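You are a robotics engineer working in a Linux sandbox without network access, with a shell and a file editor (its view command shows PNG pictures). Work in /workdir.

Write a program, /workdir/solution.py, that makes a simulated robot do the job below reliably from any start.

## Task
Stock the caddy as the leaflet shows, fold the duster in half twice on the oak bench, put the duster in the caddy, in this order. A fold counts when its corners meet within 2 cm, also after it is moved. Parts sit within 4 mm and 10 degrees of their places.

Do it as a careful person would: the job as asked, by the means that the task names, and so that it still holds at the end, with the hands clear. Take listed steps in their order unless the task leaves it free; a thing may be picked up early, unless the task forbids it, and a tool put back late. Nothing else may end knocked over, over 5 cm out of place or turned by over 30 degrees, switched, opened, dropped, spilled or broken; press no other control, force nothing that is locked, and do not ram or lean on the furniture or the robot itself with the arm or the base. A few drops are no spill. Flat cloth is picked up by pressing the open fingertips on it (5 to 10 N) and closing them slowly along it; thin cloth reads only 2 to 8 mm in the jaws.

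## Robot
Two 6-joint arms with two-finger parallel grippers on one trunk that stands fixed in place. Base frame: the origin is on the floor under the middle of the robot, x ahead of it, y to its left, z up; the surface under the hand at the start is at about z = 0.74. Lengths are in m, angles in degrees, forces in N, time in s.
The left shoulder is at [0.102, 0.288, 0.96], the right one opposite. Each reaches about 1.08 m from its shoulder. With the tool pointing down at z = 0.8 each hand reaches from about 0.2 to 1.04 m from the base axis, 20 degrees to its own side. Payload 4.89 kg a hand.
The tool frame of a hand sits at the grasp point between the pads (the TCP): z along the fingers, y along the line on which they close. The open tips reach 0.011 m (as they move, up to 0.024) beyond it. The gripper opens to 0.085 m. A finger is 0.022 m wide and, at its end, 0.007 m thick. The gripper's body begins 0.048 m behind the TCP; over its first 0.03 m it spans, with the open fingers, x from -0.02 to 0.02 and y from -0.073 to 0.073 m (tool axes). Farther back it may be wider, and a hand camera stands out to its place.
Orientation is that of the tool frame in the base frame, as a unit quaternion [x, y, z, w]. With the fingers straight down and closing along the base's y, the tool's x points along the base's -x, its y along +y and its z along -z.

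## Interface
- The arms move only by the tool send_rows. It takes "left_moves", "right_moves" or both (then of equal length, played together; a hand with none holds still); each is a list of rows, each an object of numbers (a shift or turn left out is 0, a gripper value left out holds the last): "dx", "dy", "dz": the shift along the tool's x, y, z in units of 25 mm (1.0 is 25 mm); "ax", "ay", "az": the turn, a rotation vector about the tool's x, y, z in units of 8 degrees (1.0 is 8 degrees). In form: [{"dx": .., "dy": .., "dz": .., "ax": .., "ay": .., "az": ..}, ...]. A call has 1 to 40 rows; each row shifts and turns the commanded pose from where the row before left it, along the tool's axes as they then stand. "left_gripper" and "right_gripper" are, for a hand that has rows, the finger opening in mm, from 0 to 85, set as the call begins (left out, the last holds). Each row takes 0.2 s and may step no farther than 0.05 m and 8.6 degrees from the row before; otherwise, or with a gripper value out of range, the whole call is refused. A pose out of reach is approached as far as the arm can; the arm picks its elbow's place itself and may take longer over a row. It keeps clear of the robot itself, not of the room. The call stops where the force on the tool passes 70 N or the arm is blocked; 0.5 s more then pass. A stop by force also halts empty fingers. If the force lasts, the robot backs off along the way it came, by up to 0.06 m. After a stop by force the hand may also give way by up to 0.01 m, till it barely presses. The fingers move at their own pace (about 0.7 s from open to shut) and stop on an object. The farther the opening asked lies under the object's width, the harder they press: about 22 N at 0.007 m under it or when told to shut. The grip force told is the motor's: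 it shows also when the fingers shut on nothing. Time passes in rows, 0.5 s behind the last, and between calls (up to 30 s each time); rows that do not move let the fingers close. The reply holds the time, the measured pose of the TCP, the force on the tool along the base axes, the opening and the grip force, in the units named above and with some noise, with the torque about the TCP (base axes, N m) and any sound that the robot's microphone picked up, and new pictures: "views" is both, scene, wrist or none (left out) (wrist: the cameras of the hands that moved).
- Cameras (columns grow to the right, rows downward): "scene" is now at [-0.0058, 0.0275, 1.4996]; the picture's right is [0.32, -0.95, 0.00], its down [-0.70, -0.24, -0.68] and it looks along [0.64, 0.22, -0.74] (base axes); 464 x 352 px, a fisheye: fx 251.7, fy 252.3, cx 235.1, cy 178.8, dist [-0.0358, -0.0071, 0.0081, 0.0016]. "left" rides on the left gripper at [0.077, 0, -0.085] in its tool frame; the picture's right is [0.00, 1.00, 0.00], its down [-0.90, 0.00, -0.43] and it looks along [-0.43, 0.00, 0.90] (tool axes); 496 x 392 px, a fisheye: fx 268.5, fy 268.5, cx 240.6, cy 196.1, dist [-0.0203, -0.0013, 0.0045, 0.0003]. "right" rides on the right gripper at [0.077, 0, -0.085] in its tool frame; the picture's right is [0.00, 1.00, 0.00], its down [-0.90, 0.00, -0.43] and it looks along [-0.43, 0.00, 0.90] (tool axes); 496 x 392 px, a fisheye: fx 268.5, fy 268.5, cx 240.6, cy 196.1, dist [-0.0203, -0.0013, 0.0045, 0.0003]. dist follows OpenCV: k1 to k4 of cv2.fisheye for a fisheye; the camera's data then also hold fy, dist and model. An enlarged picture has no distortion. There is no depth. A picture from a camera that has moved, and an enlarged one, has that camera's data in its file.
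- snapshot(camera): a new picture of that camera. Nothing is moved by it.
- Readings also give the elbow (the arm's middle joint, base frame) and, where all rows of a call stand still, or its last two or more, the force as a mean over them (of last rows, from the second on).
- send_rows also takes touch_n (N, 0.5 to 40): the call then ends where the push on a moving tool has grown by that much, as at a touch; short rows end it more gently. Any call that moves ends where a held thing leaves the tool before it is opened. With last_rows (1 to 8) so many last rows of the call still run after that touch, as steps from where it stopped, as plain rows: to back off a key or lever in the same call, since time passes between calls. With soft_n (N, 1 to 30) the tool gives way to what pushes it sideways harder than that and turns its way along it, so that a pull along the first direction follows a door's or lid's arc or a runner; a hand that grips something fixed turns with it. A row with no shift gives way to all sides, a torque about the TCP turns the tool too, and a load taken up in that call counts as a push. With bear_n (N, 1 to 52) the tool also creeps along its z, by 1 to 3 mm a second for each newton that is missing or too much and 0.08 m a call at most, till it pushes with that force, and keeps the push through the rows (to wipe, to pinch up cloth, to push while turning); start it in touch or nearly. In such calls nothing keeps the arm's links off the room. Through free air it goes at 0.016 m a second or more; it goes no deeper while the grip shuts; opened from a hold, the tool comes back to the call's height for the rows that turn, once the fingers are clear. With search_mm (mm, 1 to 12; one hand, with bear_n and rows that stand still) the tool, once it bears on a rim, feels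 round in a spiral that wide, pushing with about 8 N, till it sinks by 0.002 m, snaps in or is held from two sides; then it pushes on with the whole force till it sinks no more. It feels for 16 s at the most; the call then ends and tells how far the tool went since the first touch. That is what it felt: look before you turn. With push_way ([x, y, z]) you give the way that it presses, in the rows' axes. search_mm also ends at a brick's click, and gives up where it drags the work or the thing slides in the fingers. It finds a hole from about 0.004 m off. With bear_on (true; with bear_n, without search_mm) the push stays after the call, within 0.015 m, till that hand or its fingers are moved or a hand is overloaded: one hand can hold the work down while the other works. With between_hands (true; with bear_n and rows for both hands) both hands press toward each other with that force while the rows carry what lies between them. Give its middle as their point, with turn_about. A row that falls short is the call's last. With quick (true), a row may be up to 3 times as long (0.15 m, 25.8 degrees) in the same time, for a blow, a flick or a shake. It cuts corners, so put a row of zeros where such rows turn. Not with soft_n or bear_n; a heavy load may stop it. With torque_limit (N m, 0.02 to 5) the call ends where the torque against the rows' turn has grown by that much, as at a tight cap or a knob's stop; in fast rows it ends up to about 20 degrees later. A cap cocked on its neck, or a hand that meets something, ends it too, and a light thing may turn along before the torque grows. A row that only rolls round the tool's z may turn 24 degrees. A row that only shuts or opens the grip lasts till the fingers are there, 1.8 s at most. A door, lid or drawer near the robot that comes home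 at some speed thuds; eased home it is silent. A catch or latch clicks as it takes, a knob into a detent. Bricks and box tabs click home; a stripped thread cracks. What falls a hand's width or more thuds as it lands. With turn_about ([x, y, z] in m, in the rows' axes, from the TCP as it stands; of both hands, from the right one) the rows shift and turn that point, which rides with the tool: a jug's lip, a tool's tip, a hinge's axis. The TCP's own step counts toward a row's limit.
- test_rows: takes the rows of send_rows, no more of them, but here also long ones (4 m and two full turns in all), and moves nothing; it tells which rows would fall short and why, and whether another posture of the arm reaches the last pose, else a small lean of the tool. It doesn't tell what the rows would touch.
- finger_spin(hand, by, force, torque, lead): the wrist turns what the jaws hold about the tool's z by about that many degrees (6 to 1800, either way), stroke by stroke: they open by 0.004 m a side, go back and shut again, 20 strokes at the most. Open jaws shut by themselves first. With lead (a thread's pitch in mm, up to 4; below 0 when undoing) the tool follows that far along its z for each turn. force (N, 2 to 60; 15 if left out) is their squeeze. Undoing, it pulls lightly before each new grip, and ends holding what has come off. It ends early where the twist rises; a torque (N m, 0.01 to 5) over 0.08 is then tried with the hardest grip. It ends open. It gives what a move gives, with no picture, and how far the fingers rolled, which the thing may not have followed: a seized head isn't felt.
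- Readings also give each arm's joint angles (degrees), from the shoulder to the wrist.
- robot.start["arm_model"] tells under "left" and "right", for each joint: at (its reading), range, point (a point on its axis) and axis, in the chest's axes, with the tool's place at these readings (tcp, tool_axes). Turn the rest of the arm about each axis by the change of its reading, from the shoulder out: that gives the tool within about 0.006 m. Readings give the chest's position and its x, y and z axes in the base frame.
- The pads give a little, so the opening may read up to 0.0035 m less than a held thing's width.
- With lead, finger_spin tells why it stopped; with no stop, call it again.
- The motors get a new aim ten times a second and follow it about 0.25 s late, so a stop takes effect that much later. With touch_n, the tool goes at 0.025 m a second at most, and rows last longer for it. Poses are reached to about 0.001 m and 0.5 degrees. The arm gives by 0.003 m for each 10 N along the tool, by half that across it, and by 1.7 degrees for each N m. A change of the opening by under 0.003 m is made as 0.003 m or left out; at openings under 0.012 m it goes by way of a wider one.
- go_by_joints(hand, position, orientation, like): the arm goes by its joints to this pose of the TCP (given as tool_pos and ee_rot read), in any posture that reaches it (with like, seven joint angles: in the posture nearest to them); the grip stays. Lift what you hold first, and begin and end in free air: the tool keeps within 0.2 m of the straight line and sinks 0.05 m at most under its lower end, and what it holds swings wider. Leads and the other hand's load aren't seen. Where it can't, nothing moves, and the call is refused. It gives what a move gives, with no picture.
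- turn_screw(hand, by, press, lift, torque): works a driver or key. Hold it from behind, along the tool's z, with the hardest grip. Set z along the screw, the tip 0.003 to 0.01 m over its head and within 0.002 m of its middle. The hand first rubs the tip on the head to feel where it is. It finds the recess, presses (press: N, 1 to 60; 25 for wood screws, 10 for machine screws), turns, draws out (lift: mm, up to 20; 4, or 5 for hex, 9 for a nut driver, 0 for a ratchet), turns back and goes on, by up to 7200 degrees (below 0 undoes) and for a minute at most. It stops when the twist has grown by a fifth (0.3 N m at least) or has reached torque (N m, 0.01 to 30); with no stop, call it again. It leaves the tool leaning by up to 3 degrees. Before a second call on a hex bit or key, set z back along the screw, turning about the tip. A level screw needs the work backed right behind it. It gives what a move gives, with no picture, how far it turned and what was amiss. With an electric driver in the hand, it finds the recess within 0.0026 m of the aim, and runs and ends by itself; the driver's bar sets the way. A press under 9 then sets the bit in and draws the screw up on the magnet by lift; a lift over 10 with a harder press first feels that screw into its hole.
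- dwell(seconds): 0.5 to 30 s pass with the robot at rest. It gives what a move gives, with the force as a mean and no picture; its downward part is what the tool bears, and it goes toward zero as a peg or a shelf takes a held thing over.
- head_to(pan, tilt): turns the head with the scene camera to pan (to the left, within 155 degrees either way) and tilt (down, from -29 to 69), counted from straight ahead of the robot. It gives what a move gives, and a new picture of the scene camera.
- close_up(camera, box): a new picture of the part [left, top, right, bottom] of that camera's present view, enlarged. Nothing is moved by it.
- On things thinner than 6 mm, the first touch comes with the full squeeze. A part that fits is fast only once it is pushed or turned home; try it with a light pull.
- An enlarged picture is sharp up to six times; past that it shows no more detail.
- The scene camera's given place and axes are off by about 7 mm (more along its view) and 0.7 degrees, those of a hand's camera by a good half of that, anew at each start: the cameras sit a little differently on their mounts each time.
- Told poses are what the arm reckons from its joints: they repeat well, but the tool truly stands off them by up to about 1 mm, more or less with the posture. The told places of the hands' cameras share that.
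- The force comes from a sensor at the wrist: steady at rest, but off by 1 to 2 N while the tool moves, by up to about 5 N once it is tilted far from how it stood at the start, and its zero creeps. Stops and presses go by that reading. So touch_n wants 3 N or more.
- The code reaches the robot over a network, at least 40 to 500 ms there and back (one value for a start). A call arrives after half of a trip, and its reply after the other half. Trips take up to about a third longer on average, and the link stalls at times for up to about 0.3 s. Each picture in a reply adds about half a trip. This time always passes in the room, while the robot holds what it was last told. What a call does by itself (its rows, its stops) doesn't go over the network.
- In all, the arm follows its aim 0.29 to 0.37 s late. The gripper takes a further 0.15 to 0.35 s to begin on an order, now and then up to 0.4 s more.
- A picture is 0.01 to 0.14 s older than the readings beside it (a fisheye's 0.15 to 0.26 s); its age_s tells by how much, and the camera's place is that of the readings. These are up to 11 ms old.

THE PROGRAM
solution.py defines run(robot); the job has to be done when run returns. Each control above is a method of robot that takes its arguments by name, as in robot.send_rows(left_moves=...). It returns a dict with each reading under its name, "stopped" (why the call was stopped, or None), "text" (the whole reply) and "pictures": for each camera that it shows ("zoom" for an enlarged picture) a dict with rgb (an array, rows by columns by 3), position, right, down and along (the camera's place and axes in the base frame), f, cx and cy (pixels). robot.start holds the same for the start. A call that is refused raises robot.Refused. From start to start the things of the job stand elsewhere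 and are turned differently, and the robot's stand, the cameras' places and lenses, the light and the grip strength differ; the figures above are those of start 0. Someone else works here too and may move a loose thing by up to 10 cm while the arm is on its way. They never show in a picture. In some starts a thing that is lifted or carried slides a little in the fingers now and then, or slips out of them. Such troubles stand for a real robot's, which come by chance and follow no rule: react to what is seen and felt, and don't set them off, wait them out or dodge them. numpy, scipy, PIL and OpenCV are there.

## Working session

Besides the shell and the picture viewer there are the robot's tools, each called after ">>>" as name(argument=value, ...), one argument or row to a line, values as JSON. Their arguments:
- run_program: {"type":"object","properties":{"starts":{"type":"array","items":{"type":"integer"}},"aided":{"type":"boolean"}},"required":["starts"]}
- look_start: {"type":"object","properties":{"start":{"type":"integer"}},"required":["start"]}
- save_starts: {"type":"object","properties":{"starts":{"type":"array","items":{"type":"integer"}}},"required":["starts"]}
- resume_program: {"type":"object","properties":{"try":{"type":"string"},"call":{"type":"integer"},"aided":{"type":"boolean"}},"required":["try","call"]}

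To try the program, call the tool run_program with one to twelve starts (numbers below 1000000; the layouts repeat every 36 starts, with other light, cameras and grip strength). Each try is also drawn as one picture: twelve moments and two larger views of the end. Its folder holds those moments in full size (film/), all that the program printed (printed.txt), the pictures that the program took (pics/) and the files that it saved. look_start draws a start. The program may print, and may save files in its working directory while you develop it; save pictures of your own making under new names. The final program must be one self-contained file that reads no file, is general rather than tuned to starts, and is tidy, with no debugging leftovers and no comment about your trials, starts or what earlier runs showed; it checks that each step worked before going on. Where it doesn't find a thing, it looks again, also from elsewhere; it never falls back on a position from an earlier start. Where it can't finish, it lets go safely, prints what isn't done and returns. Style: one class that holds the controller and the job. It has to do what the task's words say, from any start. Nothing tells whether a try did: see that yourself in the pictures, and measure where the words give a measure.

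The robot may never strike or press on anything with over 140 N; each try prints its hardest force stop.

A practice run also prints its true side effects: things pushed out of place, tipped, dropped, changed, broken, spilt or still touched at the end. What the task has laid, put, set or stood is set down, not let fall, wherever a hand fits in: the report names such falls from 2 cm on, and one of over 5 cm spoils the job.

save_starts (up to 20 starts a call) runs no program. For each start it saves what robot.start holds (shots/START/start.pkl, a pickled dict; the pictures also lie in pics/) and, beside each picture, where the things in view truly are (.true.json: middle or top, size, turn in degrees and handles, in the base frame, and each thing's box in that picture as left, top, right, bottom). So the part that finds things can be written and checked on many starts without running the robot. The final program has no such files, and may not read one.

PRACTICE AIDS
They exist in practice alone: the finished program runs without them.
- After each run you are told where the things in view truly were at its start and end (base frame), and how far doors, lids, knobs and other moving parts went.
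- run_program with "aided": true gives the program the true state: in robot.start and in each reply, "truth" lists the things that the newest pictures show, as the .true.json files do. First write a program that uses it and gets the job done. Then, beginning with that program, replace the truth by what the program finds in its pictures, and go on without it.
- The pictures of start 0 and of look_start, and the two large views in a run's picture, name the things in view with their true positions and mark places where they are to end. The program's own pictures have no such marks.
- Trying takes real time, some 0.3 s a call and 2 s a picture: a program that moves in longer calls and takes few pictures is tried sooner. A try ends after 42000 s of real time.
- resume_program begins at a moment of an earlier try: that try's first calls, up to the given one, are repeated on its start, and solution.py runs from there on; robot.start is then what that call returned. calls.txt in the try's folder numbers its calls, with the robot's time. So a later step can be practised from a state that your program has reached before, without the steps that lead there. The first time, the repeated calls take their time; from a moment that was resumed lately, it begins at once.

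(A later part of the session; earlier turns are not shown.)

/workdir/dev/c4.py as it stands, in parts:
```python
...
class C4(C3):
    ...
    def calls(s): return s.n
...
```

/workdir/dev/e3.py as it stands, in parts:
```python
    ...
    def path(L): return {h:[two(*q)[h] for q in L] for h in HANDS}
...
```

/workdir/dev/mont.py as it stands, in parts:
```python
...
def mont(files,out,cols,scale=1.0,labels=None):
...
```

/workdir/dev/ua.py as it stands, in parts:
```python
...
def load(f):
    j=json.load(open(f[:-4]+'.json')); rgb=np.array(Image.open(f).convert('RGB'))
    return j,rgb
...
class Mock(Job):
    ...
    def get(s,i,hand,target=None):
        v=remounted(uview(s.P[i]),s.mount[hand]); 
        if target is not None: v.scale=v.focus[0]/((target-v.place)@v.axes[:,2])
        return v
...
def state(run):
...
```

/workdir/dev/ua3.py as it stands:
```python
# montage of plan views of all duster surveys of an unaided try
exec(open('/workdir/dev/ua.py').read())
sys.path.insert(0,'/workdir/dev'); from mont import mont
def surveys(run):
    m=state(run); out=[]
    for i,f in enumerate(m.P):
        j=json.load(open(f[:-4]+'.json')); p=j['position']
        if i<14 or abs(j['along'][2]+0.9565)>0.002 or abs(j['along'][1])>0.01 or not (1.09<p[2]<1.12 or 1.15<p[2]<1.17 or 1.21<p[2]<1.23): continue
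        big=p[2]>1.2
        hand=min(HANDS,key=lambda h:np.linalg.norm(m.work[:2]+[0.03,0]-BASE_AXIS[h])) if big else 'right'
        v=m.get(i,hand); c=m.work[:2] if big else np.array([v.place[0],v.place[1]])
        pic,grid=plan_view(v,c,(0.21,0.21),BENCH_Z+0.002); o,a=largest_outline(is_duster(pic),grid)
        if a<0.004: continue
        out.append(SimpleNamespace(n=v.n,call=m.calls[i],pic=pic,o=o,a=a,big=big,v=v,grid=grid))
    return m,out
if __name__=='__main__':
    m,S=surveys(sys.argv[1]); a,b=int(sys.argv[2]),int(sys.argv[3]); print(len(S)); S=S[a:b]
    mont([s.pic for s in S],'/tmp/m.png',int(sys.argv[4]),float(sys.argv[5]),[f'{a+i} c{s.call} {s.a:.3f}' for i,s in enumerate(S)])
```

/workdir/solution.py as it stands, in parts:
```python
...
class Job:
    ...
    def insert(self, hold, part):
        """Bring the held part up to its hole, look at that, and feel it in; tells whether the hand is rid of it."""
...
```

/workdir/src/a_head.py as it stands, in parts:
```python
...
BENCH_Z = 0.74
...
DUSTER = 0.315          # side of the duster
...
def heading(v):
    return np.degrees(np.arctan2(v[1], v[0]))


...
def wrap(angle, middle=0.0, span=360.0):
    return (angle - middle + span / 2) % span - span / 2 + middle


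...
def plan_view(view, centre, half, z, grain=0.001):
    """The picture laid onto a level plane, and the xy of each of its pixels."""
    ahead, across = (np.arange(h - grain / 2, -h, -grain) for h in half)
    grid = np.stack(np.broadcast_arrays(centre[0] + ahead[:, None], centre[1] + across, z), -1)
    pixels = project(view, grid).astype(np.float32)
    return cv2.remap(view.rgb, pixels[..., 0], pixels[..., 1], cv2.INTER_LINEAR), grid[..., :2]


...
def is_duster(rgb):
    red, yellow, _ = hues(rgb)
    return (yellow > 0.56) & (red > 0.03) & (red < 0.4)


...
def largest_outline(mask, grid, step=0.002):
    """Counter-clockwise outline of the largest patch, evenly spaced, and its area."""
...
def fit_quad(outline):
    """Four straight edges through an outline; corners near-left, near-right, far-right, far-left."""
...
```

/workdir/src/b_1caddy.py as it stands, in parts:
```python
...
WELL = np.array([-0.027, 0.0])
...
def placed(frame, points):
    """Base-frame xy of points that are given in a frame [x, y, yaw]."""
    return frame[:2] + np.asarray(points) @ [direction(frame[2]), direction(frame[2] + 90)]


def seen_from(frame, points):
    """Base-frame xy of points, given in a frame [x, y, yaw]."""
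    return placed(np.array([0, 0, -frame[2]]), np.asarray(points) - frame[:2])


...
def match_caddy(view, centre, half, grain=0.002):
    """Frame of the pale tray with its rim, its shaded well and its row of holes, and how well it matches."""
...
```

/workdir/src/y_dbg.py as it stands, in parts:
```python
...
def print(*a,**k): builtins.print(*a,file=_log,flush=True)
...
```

View /tmp/m.png

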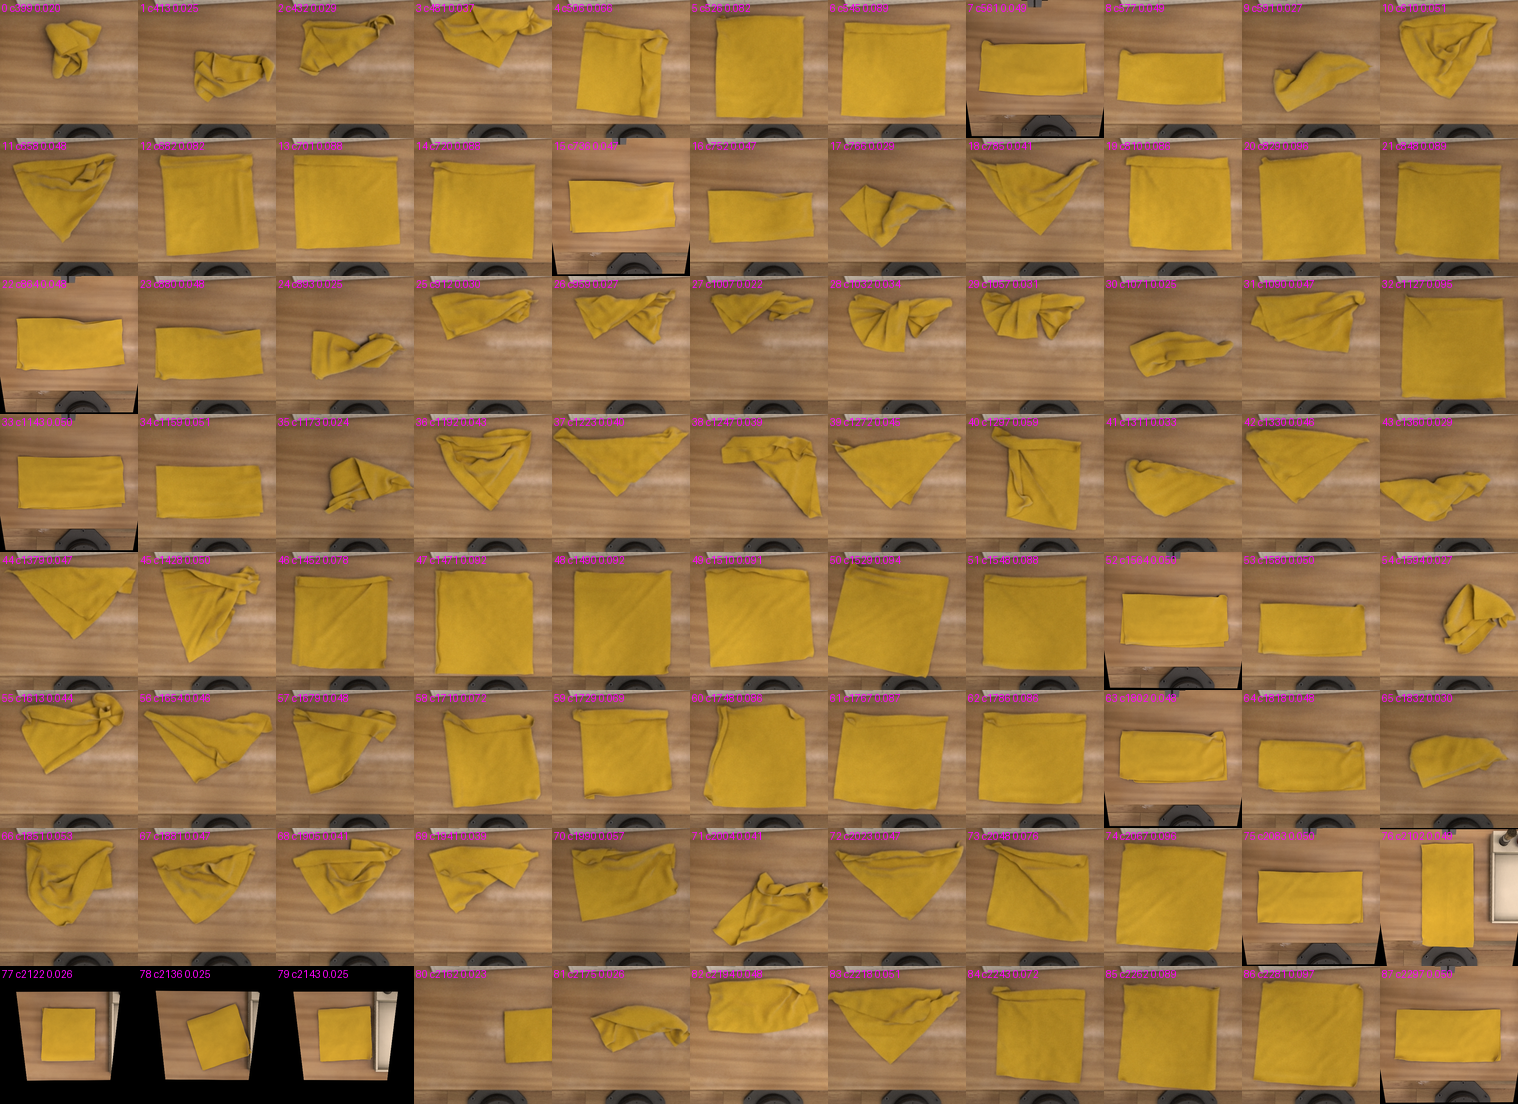

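```bash
cd /workdir && cat > dev/ua4.py <<'EOF'
import sys; A=sys.argv[1:]; sys.argv=sys.argv[:1]; __name__='x'
exec(open('/workdir/dev/ua3.py').read())
import pickle
R=[]
for run in A:
    m,S=surveys(run)
    for a,b in zip(S,S[1:]):
        if a.big and a.a>0.07 and not b.big:
            pic,grid=plan_view(b.v,m.work[:2]-[0.024,0],(0.124,0.2025),BENCH_Z+0.003); o,ar=largest_outline(is_duster(pic),grid)
            sh,st=fit_quad(a.o),fit_quad(o); c=sh.corners
            ang=lambda u:heading(u)
            skew=wrap(ang(c[3]-c[0])-ang(c[1]-c[0])-90), wrap(ang(c[2]-c[1])-ang(c[1]-c[0])-90)
            mis=np.abs(st.edges-[DUSTER,DUSTER/2]*2).max(); ok=not(mis>0.0085 or st.stray>0.0095 or st.gaps.max()>0.0105)
            I=lambda v:np.round(np.array(v)*1000).astype(int)
            print(run[-3:],b.call,'OK ' if ok else 'BAD','sheet',I(sh.edges),'s',I(sh.stray),I(sh.gaps),'yaw %.0f skew %.1f %.1f'%(wrap(ang(c[0]-c[1])-90),*skew),'| strip',I(st.edges),'s',I(st.stray),I(st.gaps))
            R.append(dict(run=run,call=b.call,call0=a.call,ok=ok,sheet=sh,strip=st,pa=a.pic,pb=pic,work=m.work))
pickle.dump(R,open('/tmp/ff.pkl','wb'))
EOF
python3 dev/ua4.py $(ls runs | grep '^07[46]_start' | grep -v 292)
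```

```text
288 510 BAD sheet [312 278 312 287] s 7 [6 2 3 3] yaw 1 skew -1.2 -1.1 | strip [324 157 313 160] s 7 [4 8 0 1]
288 668 BAD sheet [311 277 315 286] s 7 [3 3 7 0] yaw 1 skew 1.7 1.0 | strip [323 157 320 161] s 11 [ 6 12  5  1]
288 840 OK  sheet [313 274 310 285] s 16 [11  4  0  2] yaw 0 skew 0.8 1.5 | strip [321 152 310 160] s 6 [7 6 4 2]
289 535 OK  sheet [316 312 318 322] s 11 [ 7  3 12  6] yaw 3 skew 0.2 -0.1 | strip [320 159 319 161] s 3 [5 4 1 2]
290 545 OK  sheet [317 286 316 288] s 13 [0 4 3 4] yaw 3 skew 0.6 0.8 | strip [318 158 320 160] s 3 [1 4 1 2]
290 704 BAD sheet [317 276 306 289] s 8 [7 6 6 1] yaw 4 skew -2.7 -0.5 | strip [328 157 314 158] s 7 [8 8 3 4]
290 901 BAD sheet [320 312 299 318] s 7 [11  9  6  1] yaw 12 skew -5.4 -1.6 | strip [324 157 315 162] s 9 [ 6 10  1  1]
290 1213 OK  sheet [313 282 313 282] s 6 [4 1 0 4] yaw 1 skew -0.7 -0.8 | strip [317 156 318 160] s 5 [2 3 1 1]
291 767 BAD sheet [316 290 303 272] s 9 [ 2 11  2  2] yaw -3 skew 1.8 4.4 | strip [329 160 313 136] s 12 [ 7 17  2  0]
291 900 BAD sheet [312 310 306 308] s 8 [ 6  5  7 10] yaw -1 skew 0.6 1.7 | strip [324 157 311 159] s 6 [8 5 1 3]
291 1045 OK  sheet [312 316 312 300] s 9 [2 4 9 9] yaw -3 skew -0.9 -0.6 | strip [322 156 313 160] s 5 [3 4 3 1]
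293 579 OK  sheet [314 284 315 284] s 11 [6 5 1 6] yaw 2 skew 0.2 -0.1 | strip [317 157 316 161] s 5 [6 5 1 1]
294 692 OK  sheet [311 280 309 282] s 5 [6 5 1 2] yaw 0 skew 0.9 1.5 | strip [318 156 311 158] s 5 [6 6 1 1]
295 476 BAD sheet [313 309 315 316] s 6 [5 2 4 1] yaw 3 skew -0.3 -0.8 | strip [155 247 160 248] s 3 [1 0 1 4]
296 527 OK  sheet [313 316 313 307] s 10 [ 7 10 10  2] yaw -0 skew -0.2 -0.1 | strip [312 155 315 157] s 5 [6 7 1 2]
297 524 OK  sheet [316 267 312 275] s 11 [ 5  4 10  1] yaw 1 skew -0.8 0.2 | strip [318 158 315 160] s 5 [5 5 1 2]
298 535 BAD sheet [312 308 308 314] s 8 [5 5 5 7] yaw 5 skew -0.9 -0.3 | strip [330 156 316 161] s 12 [ 9 12  4  3]
298 618 OK  sheet [308 308 317 316] s 8 [6 6 4 8] yaw 4 skew 1.4 -0.1 | strip [323 159 315 159] s 5 [6 6 1 1]
322 527 OK  sheet [316 289 317 272] s 6 [8 3 2 5] yaw -2 skew 0.9 0.8 | strip [320 159 318 160] s 7 [10  3  0  1]
299 643 OK  sheet [317 269 309 286] s 8 [8 6 4 3] yaw 1 skew 0.1 1.9 | strip [320 160 311 158] s 6 [7 5 2 1]
299 1220 OK  sheet [313 283 316 285] s 5 [7 4 1 4] yaw -1 skew 1.1 0.5 | strip [317 158 315 158] s 5 [5 5 2 1]
299 1539 OK  sheet [311 281 315 286] s 6 [8 2 4 3] yaw -1 skew 1.2 0.4 | strip [317 156 313 158] s 5 [6 2 1 1]
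300 526 OK  sheet [311 313 318 316] s 5 [3 5 6 5] yaw 1 skew 1.5 0.2 | strip [320 159 317 160] s 4 [5 4 1 1]
301 786 OK  sheet [315 302 315 319] s 11 [ 3  7  1 12] yaw 0 skew 0.3 0.3 | strip [318 158 316 158] s 5 [3 5 1 1]
302 561 BAD sheet [315 279 315 289] s 9 [5 6 6 4] yaw -1 skew -1.1 -1.1 | strip [329 160 313 147] s 11 [ 6 12  0  1]
302 736 BAD sheet [319 284 305 280] s 13 [6 5 2 2] yaw -4 skew 0.1 2.9 | strip [338 145 279 168] s 37 [ 9 21  3  5]
302 864 BAD sheet [317 288 308 280] s 6 [6 6 3 4] yaw -4 skew 1.3 3.1 | strip [343 143 289 166] s 30 [ 8 17  7  7]
302 1143 BAD sheet [319 306 302 306] s 6 [5 6 1 4] yaw -1 skew -0.5 2.6 | strip [323 157 318 158] s 9 [ 5 12  5  1]
302 1564 BAD sheet [316 284 311 279] s 9 [9 8 3 1] yaw -2 skew 1.5 2.4 | strip [328 152 314 159] s 12 [ 6 13  1  3]
302 1802 BAD sheet [317 280 314 268] s 6 [7 7 5 1] yaw -2 skew -1.5 -0.8 | strip [327 138 320 163] s 13 [18  4  3  8]
302 2083 OK  sheet [312 306 317 311] s 7 [4 8 6 9] yaw -4 skew -0.0 -0.8 | strip [322 158 312 157] s 5 [3 6 2 1]
302 2297 OK  sheet [317 312 310 310] s 10 [ 5  9 13  9] yaw -4 skew -1.5 -0.3 | strip [321 157 316 157] s 7 [6 6 1 3]
302 2509 BAD sheet [316 288 301 269] s 10 [12  7  1  6] yaw -7 skew 1.2 4.2 | strip [334 157 309 159] s 15 [ 8 18  2  2]
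302 2692 BAD sheet [312 288 312 279] s 7 [ 3  6 11  2] yaw -2 skew 1.8 1.9 | strip [332 157 314 158] s 14 [ 6 19  3  2]
303 536 OK  sheet [314 316 311 313] s 6 [5 5 5 4] yaw -0 skew -1.1 -0.5 | strip [316 158 316 160] s 6 [5 5 1 1]
304 627 OK  sheet [312 266 317 269] s 5 [4 4 1 1] yaw -0 skew 0.3 -0.8 | strip [317 158 317 159] s 5 [2 5 1 3]
305 487 BAD sheet [313 275 313 290] s 10 [8 3 3 3] yaw 1 skew -0.7 -0.7 | strip [323 157 314 161] s 9 [11  4  1  2]
305 795 OK  sheet [315 284 309 278] s 5 [5 7 1 0] yaw -1 skew 1.0 2.1 | strip [320 158 314 159] s 7 [9 7 1 1]
306 435 OK  sheet [318 286 303 285] s 12 [8 5 1 8] yaw 2 skew -2.6 0.3 | strip [322 159 312 160] s 7 [ 7 10  1  1]
307 504 OK  sheet [313 304 314 306] s 10 [4 6 1 9] yaw -2 skew 0.2 -0.0 | strip [319 158 316 160] s 4 [3 4 1 1]
308 486 BAD sheet [318 265 311 276] s 8 [ 5  5  2 12] yaw 2 skew -0.3 1.3 | strip [325 160 316 153] s 11 [13  8  0  4]
308 726 OK  sheet [317 263 297 279] s 9 [8 8 4 3] yaw 3 skew -3.6 0.7 | strip [317 157 309 159] s 8 [ 9 10  1  1]
308 952 OK  sheet [314 312 317 318] s 8 [ 5  7  3 11] yaw -4 skew 0.3 -0.3 | strip [323 156 317 159] s 8 [6 9 1 0]
308 1105 BAD sheet [317 272 310 282] s 11 [12  4  8  1] yaw 9 skew -0.1 1.3 | strip [324 143 310 153] s 12 [14 10  1  2]
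308 1370 OK  sheet [311 264 318 276] s 9 [5 4 5 3] yaw 3 skew 1.2 -0.1 | strip [317 156 314 160] s 5 [6 4 3 1]
308 1944 BAD sheet [312 283 313 286] s 9 [11  5  2  1] yaw 0 skew 0.1 0.1 | strip [320 157 314 160] s 9 [11  6  1  2]
309 477 OK  sheet [317 315 314 315] s 6 [3 5 6 8] yaw 3 skew -0.4 0.0 | strip [317 158 318 162] s 4 [4 2 2 0]
309 790 BAD sheet [311 274 303 287] s 7 [5 1 3 2] yaw 5 skew -3.1 -1.4 | strip [322 150 306 162] s 9 [6 9 3 2]
309 904 BAD sheet [309 280 312 284] s 6 [7 5 3 1] yaw 0 skew -1.5 -2.1 | strip [325 155 312 160] s 6 [9 5 1 0]
309 1163 OK  sheet [312 281 310 280] s 7 [6 3 1 1] yaw 1 skew -1.5 -1.2 | strip [322 157 314 159] s 6 [9 5 3 3]
310 493 OK  sheet [316 286 313 286] s 6 [4 3 1 4] yaw 1 skew -0.6 -0.1 | strip [316 157 315 162] s 4 [5 3 1 2]
8:Sim speed: ~1x real when cloth untouched, ~4x slower once cloth is touched. Pinch (open 45, touch, bear_n 7, close in steps) works; TCP z ~0.7654 closed, width .0024 on a corner.
```

```bash
cd /workdir && python3 - <<'EOF'
import sys; __name__='x'
exec(open('/workdir/dev/ua3.py').read())
ims=[];lab=[]
for run,ns in (('076_start299',(1393,1395)),('076_start309',(622,624,629))):
    m=state(run); V={int(os.path.basename(f).split('_')[0]):i for i,f in enumerate(m.P)}
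    i0=max(i for n,i in V.items() if n<ns[1]); v=m.get(i0,'right'); fr,sc=match_caddy(v,m.caddy[:2],(0.28,0.32)); print(run,m.caddy,fr,sc); ims.append(v.rgb); lab.append(run)
    for n in ns[1:]:
        v=m.get(V[n],'right'); c=placed(fr,WELL); pic,grid=plan_view(v,c,(0.115,0.115),0.75); o,a=largest_outline(is_duster(pic),grid); r=seen_from(fr,o)-WELL; print(n,r.min(0),r.max(0)); ims.append(v.rgb); lab.append(str(n))
m=state('076_start302')
for i,f in enumerate(m.P):
    j=json.load(open(f[:-4]+'.json'))
    if j['along'][1]<-0.9 and i>20 and m.calls[i]>600: ims.append(load(f)[1]); lab.append(f'302 c{m.calls[i]}')
for run in ('076_start300','076_start305','076_start309'):
  m=state(run)
  for i,f in list(enumerate(m.P))[-9:]:
    j=json.load(open(f[:-4]+'.json'))
    if j['along'][1]<-0.9: ims.append(load(f)[1]); lab.append(f'{run[-3:]} c{m.calls[i]}')
mont(ims,'/tmp/m.png',5,0.5,lab)
EOF
```

```text
076_start299 [ 0.59653673 -0.3249698  -0.38058719] [ 0.59853673 -0.3269698   0.        ] 0.4333168566226959
1395 [-0.0825 -0.0825] [0.0815 0.0815]
076_start309 [ 0.54808163 -0.22556778  0.22934213] [ 0.54608163 -0.22556778  0.        ] 0.4821019768714905
624 [-0.0805 -0.0825] [0.0815 0.0845]
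629 [-0.0985 -0.1015] [0.0695 0.0675]
```

View /tmp/m.png

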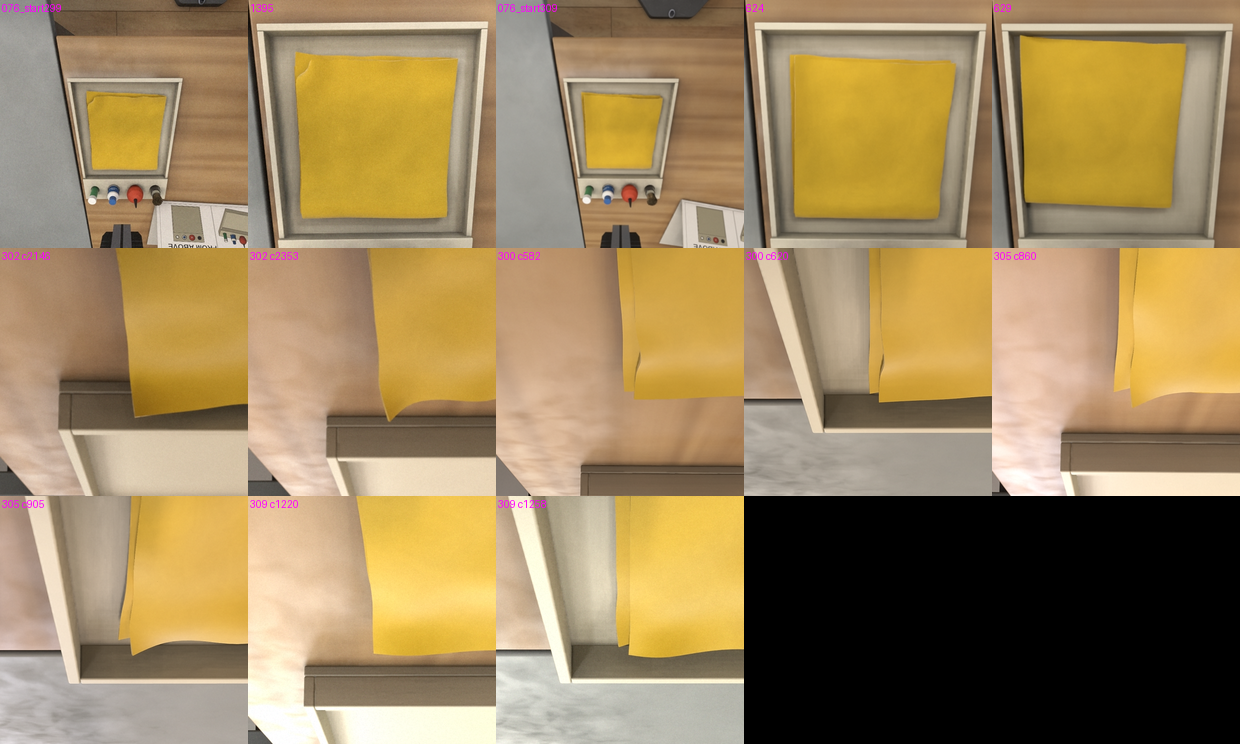

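```bash
cd /workdir
python3 - <<'EOF'
import re,glob,ast,numpy as np,sys
sys.path.insert(0,'/workdir')
from solution import *
for r in sorted(glob.glob('runs/06[69]_start*')+glob.glob('runs/073_start*')):
    L=open(r+'/log.txt').read().split('\n')
    for i,l in enumerate(L):
        if l.startswith('SHEET'):
            try:
                e=np.array(ast.literal_eval(re.search(r'edges (\[.*?\])',l).group(1))); c=np.array(ast.literal_eval(re.search(r'rel (\[\[.*?\]\])',l).group(1)))
                T=np.array(ast.literal_eval(re.search(r'TRUE (\[\[.*?\]\])',L[i+1]).group(1)))
                nx=L[i+2:i+22]; p=next(x for x in nx if x.startswith('PINCH')); h=next(x for x in nx if x.startswith('HANG')); k=next(j for j,x in enumerate(nx) if x.startswith('MEASURE first'))
            except Exception as ex: continue
            order=[np.linalg.norm(T[:,:2]-q,axis=1).argmin() for q in c]
            H=np.array(ast.literal_eval(re.search(r'HANG (\[\[.*?\]\])',h).group(1)))[order]
            S=np.array(ast.literal_eval(re.search(r'TRUE (\[\[.*?\]\])',nx[k+1]).group(1)))[order]
            se=ast.literal_eval(re.search(r'edges (\[.*?\])',nx[k]).group(1))
            sk=(wrap(heading(c[3]-c[0])-heading(c[1]-c[0])-90)+wrap(heading(c[2]-c[1])-heading(c[1]-c[0])-90))/2
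            jaw=re.findall(r'\], -?\d+, ([\d.]+),',p)
            I=lambda v:np.round(v).astype(int).tolist()
            print(r[-3:],'LR',I(e[[3,1]]),'yaw %3.0f sk %4.1f'%(wrap(heading(c[0]-c[1])-90),sk),'nearerr',I((T[order][:2,:2]-c[:2])[:,0]),jaw,'| lay T-B L',I((S[0]-S[3])[:2]),'R',I((S[1]-S[2])[:2]),'near',round(se[0]))
EOF
```

```text
252 LR [262, 237] yaw   3 sk -1.0 nearerr [7, 5] ['2.8', '3.2'] | lay T-B L [6, 9] R [5, 11] near 325
252 LR [267, 270] yaw  -0 sk  1.7 nearerr [7, 4] ['2.8', '2.4'] | lay T-B L [-6, -9] R [-5, -11] near 325
253 LR [299, 306] yaw  -3 sk  0.2 nearerr [7, 4] ['2.7', '2.7'] | lay T-B L [0, 0] R [1, -1] near 318
253 LR [318, 312] yaw   0 sk -1.2 nearerr [4, 4] ['2.7', '2.7'] | lay T-B L [0, 0] R [-1, 1] near 318
254 LR [252, 281] yaw  -6 sk -5.9 nearerr [5, 8] ['2.9', '2.9'] | lay T-B L [3, -1] R [0, -2] near 316
254 LR [278, 290] yaw  -8 sk  0.8 nearerr [2, 4] ['2.3', '2.3'] | lay T-B L [-3, 1] R [0, 2] near 316
254 LR [292, 269] yaw   7 sk -2.1 nearerr [7, 4] ['2.9', '2.9'] | lay T-B L [5, 4] R [-4, 7] near 342
254 LR [298, 320] yaw  -8 sk  3.0 nearerr [2, 8] ['8.8', '1.6'] | lay T-B L [-4, -314] R [-25, -283] near 321
254 LR [305, 301] yaw  -8 sk -0.6 nearerr [7, 6] ['2.9', '2.3'] | lay T-B L [-24, 36] R [-3, 5] near 321Traceback (most recent call last):
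  File "<stdin>", line 15, in <module>
IndexError: list index out of range
```

```bash
cd /workdir && python3 - <<'EOF'
import re,glob,ast,numpy as np,sys
sys.path.insert(0,'/workdir')
from solution import *
rows=[]
for r in sorted(glob.glob('runs/06[69]_start*')+glob.glob('runs/073_start*')):
    L=open(r+'/log.txt').read().split('\n')
    for k,l in enumerate(L):
        if not l.startswith('MEASURE first'): continue
        try:
            i=max(j for j in range(k) if L[j].startswith('SHEET')); s=L[i]
            e=np.array(ast.literal_eval(re.search(r'edges (\[.*?\])',s).group(1))); c=np.array(ast.literal_eval(re.search(r'rel (\[\[.*?\]\])',s).group(1)))
            T=np.array(ast.literal_eval(re.search(r'TRUE (\[\[.*?\]\])',L[i+1]).group(1)))
            p=[x for x in L[i:k] if x.startswith('PINCH')][-1]; h=[x for x in L[i:k] if x.startswith('HANG')][-1]
            order=[np.linalg.norm(T[:,:2]-q,axis=1).argmin() for q in c]
            H=np.array(ast.literal_eval(re.search(r'HANG (\[\[.*?\]\])',h).group(1)))[order]
            S=np.array(ast.literal_eval(re.search(r'TRUE (\[\[.*?\]\])',L[k+1]).group(1)))[order]
            se=ast.literal_eval(re.search(r'edges (\[.*?\])',l).group(1)); jaw=re.findall(r'\], -?\d+, ([\d.]+),',p)
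        except Exception as ex: continue
        sk=(wrap(heading(c[3]-c[0])-heading(c[1]-c[0])-90)+wrap(heading(c[2]-c[1])-heading(c[1]-c[0])-90))/2
        I=lambda v:np.round(v).astype(int).tolist(); yaw=wrap(heading(c[0]-c[1])-90)
        a,b=(S[0]-S[3])[:2],(S[1]-S[2])[:2]
        print(r[-3:],I(e[[3,1]]),'y%3.0f sk%5.1f'%(yaw,sk),'/'.join(jaw),'hang',I((H[0]-H[3])[1:]),I((H[1]-H[2])[1:]),'lay',I(a),I(b),round(se[0]))
        rows.append([sk,yaw,e[3]-e[1],(a[1]+b[1])/2,a[0]-b[0],(a[0]+b[0])/2])
R=np.array(rows); R=R[(np.abs(R[:,3])<25)&(np.abs(R[:,4])<40)]; print(len(R)); print(np.corrcoef(R.T).round(2)); print(np.polyfit(R[:,0],R[:,3],1),np.polyfit(R[:,0],R[:,4],1),R.std(0))
EOF
```

```text
252 [267, 270] y -0 sk  1.7 2.8/2.4 hang [-10, -3] [-17, -5] lay [-6, -9] [-5, -11] 325
253 [318, 312] y  0 sk -1.2 2.7/2.7 hang [2, -13] [-1, 1] lay [0, 0] [-1, 1] 318
254 [278, 290] y -8 sk  0.8 2.3/2.3 hang [6, -7] [4, -3] lay [-3, 1] [0, 2] 316
254 [292, 269] y  7 sk -2.1 2.9/2.9 hang [14, 12] [3, -4] lay [5, 4] [-4, 7] 342
254 [305, 301] y -8 sk -0.6 2.9/2.3 hang [35, -25] [4, -2] lay [-24, 36] [-3, 5] 321
255 [283, 285] y -2 sk  1.1 2.4/2.8 hang [0, -5] [-4, -10] lay [-4, -3] [0, -3] 320
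255 [275, 270] y  3 sk  0.8 2.4/2.4 hang [-7, 1] [-15, -6] lay [2, -7] [0, -6] 319
256 [287, 283] y  0 sk  0.9 2.4/2.4 hang [-1, -9] [-20, -7] lay [-1, -5] [-3, -4] 320
257 [314, 310] y -4 sk  0.1 2.4/2.4 hang [3, -12] [3, -11] lay [0, -3] [-1, 2] 316
257 [285, 285] y -4 sk -0.1 2.8/2.4 hang [11, -2] [8, -3] lay [1, 8] [-6, 10] 321
257 [320, 303] y -3 sk -1.7 2.4/2.8 hang [14, -10] [9, -14] lay [2, 7] [-3, 14] 328
258 [286, 287] y -4 sk  0.7 2.7/2.7 hang [4, -17] [-6, -3] lay [-14, -5] [2, -7] 322
258 [270, 267] y  0 sk -1.1 2.7/2.7 hang [4, -9] [4, -3] lay [-1, 2] [-2, 4] 317
258 [289, 284] y -0 sk -0.8 2.3/2.7 hang [6, -7] [5, -4] lay [-1, 2] [-3, 5] 320
259 [308, 316] y -3 sk  0.0 2.9/2.9 hang [4, -1] [3, -8] lay [1, 1] [-1, 2] 318
259 [293, 315] y -7 sk  1.5 2.9/2.4 hang [-3, -5] [-5, -7] lay [-7, -7] [-5, -5] 324
259 [286, 284] y -3 sk  0.1 2.4/2.4 hang [5, -7] [5, -2] lay [-6, 7] [-4, 11] 320
260 [315, 311] y  2 sk  0.5 2.3/2.3 hang [-5, -14] [-5, -10] lay [-1, -4] [-3, -1] 320
260 [288, 286] y -0 sk  0.0 2.3/2.8 hang [6, -4] [-3, -6] lay [-1, 3] [-1, 2] 319
260 [311, 308] y -5 sk -0.1 2.8/2.8 hang [5, -18] [-1, -6] lay [-1, 1] [2, 3] 319
260 [313, 317] y -1 sk -0.5 2.3/2.8 hang [6, -4] [3, -15] lay [-1, 3] [1, 9] 320
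261 [283, 278] y -1 sk  1.7 2.3/2.7 hang [-6, -2] [-14, -11] lay [-8, -10] [-1, -10] 324
262 [284, 284] y  1 sk -0.2 2.5/2.5 hang [-2, -6] [-6, -9] lay [-3, -5] [-3, -3] 318
263 [304, 293] y  0 sk  1.3 2.4/2.4 hang [-4, 1] [-11, 1] lay [-9, -7] [1, -6] 326
264 [286, 282] y -0 sk -1.4 2.7/3.2 hang [9, -3] [2, -7] lay [-1, 6] [-3, 7] 320
266 [317, 312] y -4 sk  1.5 2.4/2.4 hang [-1, -2] [-5, -9] lay [-5, -7] [-1, -5] 323
267 [304, 295] y -7 sk  2.2 2.3/2.3 hang [-14, -12] [-9, 4] lay [-22, -16] [-1, -9] 323
268 [304, 297] y  1 sk -0.0 2.4/2.8 hang [4, 0] [0, -1] lay [-3, 2] [4, 3] 315
269 [289, 278] y  2 sk -0.6 2.8/2.5 hang [5, -4] [-4, -6] lay [-2, 3] [-2, 2] 318
270 [284, 284] y -1 sk  0.3 2.8/2.8 hang [0, -7] [-3, -7] lay [-4, -6] [0, -2] 318
271 [283, 283] y  3 sk  1.2 2.3/2.3 hang [-22, 19] [-7, -3] lay [24, -23] [-2, -5] 319
272 [314, 318] y  2 sk  0.7 2.5/2.5 hang [-9, -8] [-9, -14] lay [-7, -9] [-4, -5] 323
273 [314, 317] y -4 sk  1.2 2.4/2.8 hang [3, -5] [-1, -6] lay [1, -2] [-2, -2] 317
274 [285, 285] y -4 sk  0.3 2.3/2.3 hang [3, -5] [2, -1] lay [-3, -2] [-2, 1] 315
275 [317, 312] y  4 sk -0.8 2.7/2.7 hang [-5, -4] [-1, -4] lay [0, -3] [-2, -1] 315
276 [281, 284] y -4 sk  0.1 2.3/2.3 hang [1, -9] [-3, 2] lay [-1, -3] [0, -2] 316
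277 [318, 313] y -2 sk  0.1 2.4/2.4 hang [-8, -1] [1, -9] lay [0, -10] [2, 2] 318
279 [318, 303] y -1 sk -0.5 2.4/2.4 hang [-2, -3] [7, -8] lay [1, 0] [-9, 9] 322
280 [287, 284] y -5 sk  0.2 2.3/2.3 hang [0, 0] [6, -1] lay [-1, -1] [-2, 4] 318
281 [320, 308] y  1 sk  0.3 2.4/2.4 hang [-4, 0] [-6, -4] lay [-2, -4] [-2, -4] 318
282 [280, 291] y -4 sk  0.1 2.5/2.5 hang [2, -1] [0, -3] lay [-5, -2] [-3, 0] 315
283 [312, 306] y  0 sk  0.7 2.5/2.5 hang [-7, -5] [-4, -7] lay [0, -6] [-2, -1] 318
284 [284, 285] y  3 sk -0.4 2.7/2.7 hang [1, -14] [16, 2] lay [1, 0] [2, 12] 316
285 [310, 318] y  0 sk -0.2 2.3/2.3 hang [4, -14] [7, -7] lay [-1, 5] [-9, 10] 321
286 [305, 319] y -3 sk  0.4 2.8/2.4 hang [4, -4] [0, -6] lay [2, 0] [-4, 3] 318
286 [316, 301] y  4 sk  1.0 2.4/2.8 hang [-11, -6] [-8, -7] lay [0, -10] [0, -5] 324
286 [307, 308] y -1 sk  0.1 2.4/2.4 hang [-2, -12] [13, -1] lay [0, 1] [0, 8] 320
286 [306, 314] y  0 sk  2.0 2.4/2.8 hang [-13, 1] [2, -8] lay [-3, -17] [2, -7] 324
286 [305, 310] y  4 sk -2.0 2.8/2.8 hang [8, -11] [8, -2] lay [0, 6] [-6, 11] 328
287 [284, 284] y -3 sk  0.9 2.4/2.4 hang [-2, -4] [-6, -3] lay [-4, -5] [-1, -4] 320
50
[[ 1.   -0.3  -0.3  -0.76 -0.32 -0.14]
 [-0.3   1.    0.39 -0.13  0.46  0.43]
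 [-0.3   0.39  1.    0.09  0.02  0.07]
 [-0.76 -0.13  0.09  1.    0.05 -0.18]
 [-0.32  0.46  0.02  0.05  1.    0.72]
 [-0.14  0.43  0.07 -0.18  0.72  1.  ]]
[-5.11673626  0.51304234] [-2.29691331 -0.03626519] [0.98315766 3.19212106 8.00145712 6.61434804 7.16728679 3.37971892]
```

```bash
cd /workdir && cat > dev/ua5.py <<'EOF'
import sys; A=sys.argv[1:]; sys.argv=sys.argv[:1]; __name__='x'
exec(open('/workdir/dev/ua3.py').read())
import pickle
ALL={}
for run in A:
    m,S=surveys(run); out=''; ALL[run]=[]
    for a in S:
        ALL[run].append(dict(big=a.big,a=a.a,o=a.o,call=a.call,work=m.work))
        if not a.big: out+='' if out.endswith('|') else ' |'; continue
        if a.a<0.07: out+='.' if out[-1:]=='.' else ' .'; continue
        sh=fit_quad(a.o); c=sh.corners
        sk=(wrap(heading(c[3]-c[0])-heading(c[1]-c[0])-90)+wrap(heading(c[2]-c[1])-heading(c[1]-c[0])-90))/2
        near,right,far,left=DUSTER-sh.edges
        why=''.join(k for k,b in (('n',near>=0.008),('f',far>=0.017),('l',max(left,right)>=0.052),('a',abs(left-right)>=0.025),('s',sh.stray>=0.013),('g',sh.gaps[:2].max()>=0.0135),('G',sh.gaps[2:].max()>=0.0135)) if b)
        out+=' %.1f%s%s'%(sk,'F' if min(left,right)>0.015 else '',why and '('+why+')')
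    print(run[-3:],out)
pickle.dump(ALL,open('/tmp/all.pkl','wb'))
EOF
python3 dev/ua5.py $(ls runs | grep '^07[46]_start' | grep -v 292)
```

```text
288  ..... 0.8F(sg) -1.2F | ..... -0.5F(s) 1.4F | ..... -0.3(G) 1.1F(s) |
289  ... -0.0F(l) 0.0 |
290  ..... 7.0F(fsg) -0.2(nfs) 0.0(s) 0.7F(s) | .... 1.4F(G) -1.6F | ...... -3.5 | ....... 0.3F(lsG) -0.7F |
291  .... -2.5F(nflasG) 0.9F(nfs) -1.2(nf) -2.8F(nfs) 5.3(n) .. 1.6F(nflasG) -0.3(nf) -0.9F(l) 3.1F | ... 11.7F(nflasgG) -1.4(a) 1.1 | ... 0.3F(fs) -0.8 |
293  ...... 0.7(nfas) 0.0F |
294  ... -0.9(nf) -1.3F(l) 1.2F |
295  ... 2.8F(l) -0.5 |
296  ... 0.3F(nfsg) 0.1(nf) 0.9F(ls) -0.2 |
297  ... -0.5(nfs) -0.3F |
298  ..... -0.6 | ... 0.7 |
322  ... 1.1F(la) 0.7(sG) 0.9F |
299  .... 3.5F(nfsG) 3.2(nf) 0.6(nfsG) 0.3F(ls) 1.0F | ........... -9.6(flasg) -2.0F(l) 1.4F(g) 2.2F(flasg) -0.7(sG) 0.7F(g) ... -1.4F(fasg) 0.2(sgG) 0.8F | .... 5.1F(nls) -1.4F(a) 0.8F |
300  ... -1.7(nfsG) 0.9 |
301  ... 1.8F(nfsG) 1.9(nf) -1.2(a) 0.3 | ................... 0.2F(lG) 2.0(sg) -0.5F(sg) -1.5F(sg) .
302  ..... -0.7(nf) -1.1F | .... -0.6(nf) 0.0F(a) 1.5F | ... 2.3F(s) -1.0(sG) 2.2F | ......... 1.1 | ............ -0.1F(nf) 1.0(nf) -1.1(nf) -1.2(a) 0.4(as) 1.9F | ..... 1.7F(nflsg) . -4.8(fasgG) -0.5F(a) -1.2F | ......... 15.7(flasgG) -0.4 | .... 3.8F(nflas) 2.8(nf) -0.9 | ...... 2.7F | ... -1.1(nf) 1.6(nf) 1.8F |
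303  ... -5.3(nfas) -0.8 |
304  .... 1.0(nflas) 6.6F(nfl) 0.2F(nf) 1.2(nf) -0.3F |
305  ... -3.8F(fsg) -0.7F | ..... 0.0F(nfs) .. 0.5(la) -0.2F(s) -0.4(sG) 1.6F |
306  ... -1.1F |
307  ... -2.1(fasg) 0.4(nf) 0.0F(l) -0.0F(l) 0.1 |
308  .... 0.5F | ...... 2.8F(fsg) -1.5F(f) | .... 4.8F(fsg) -1.1(nf) -1.0F(l) 1.2F(g) -0.0 | ... 5.0(fasg) -0.7(sgG) 0.6F | ......... 0.6F | ......... 0.3F(la) 0.0F(g) -1.0F(la) -1.5F(l) -0.2(nf) 0.1(sg) .. -1.0F(g) 0.4F(sG) 0.1F(la) 1.1(nf) -0.3(sG) 0.1F |
309  ... 0.9(f) -0.2 | ..... 4.5(flasg) -2.3F | ... 0.5F(fls) -1.8F | .... 0.1F(nfl) -0.7F(nf) 1.0F(nf) -1.4F(nfls) . 3.0(fsG) -1.3F |
310  ... -0.4F |
```

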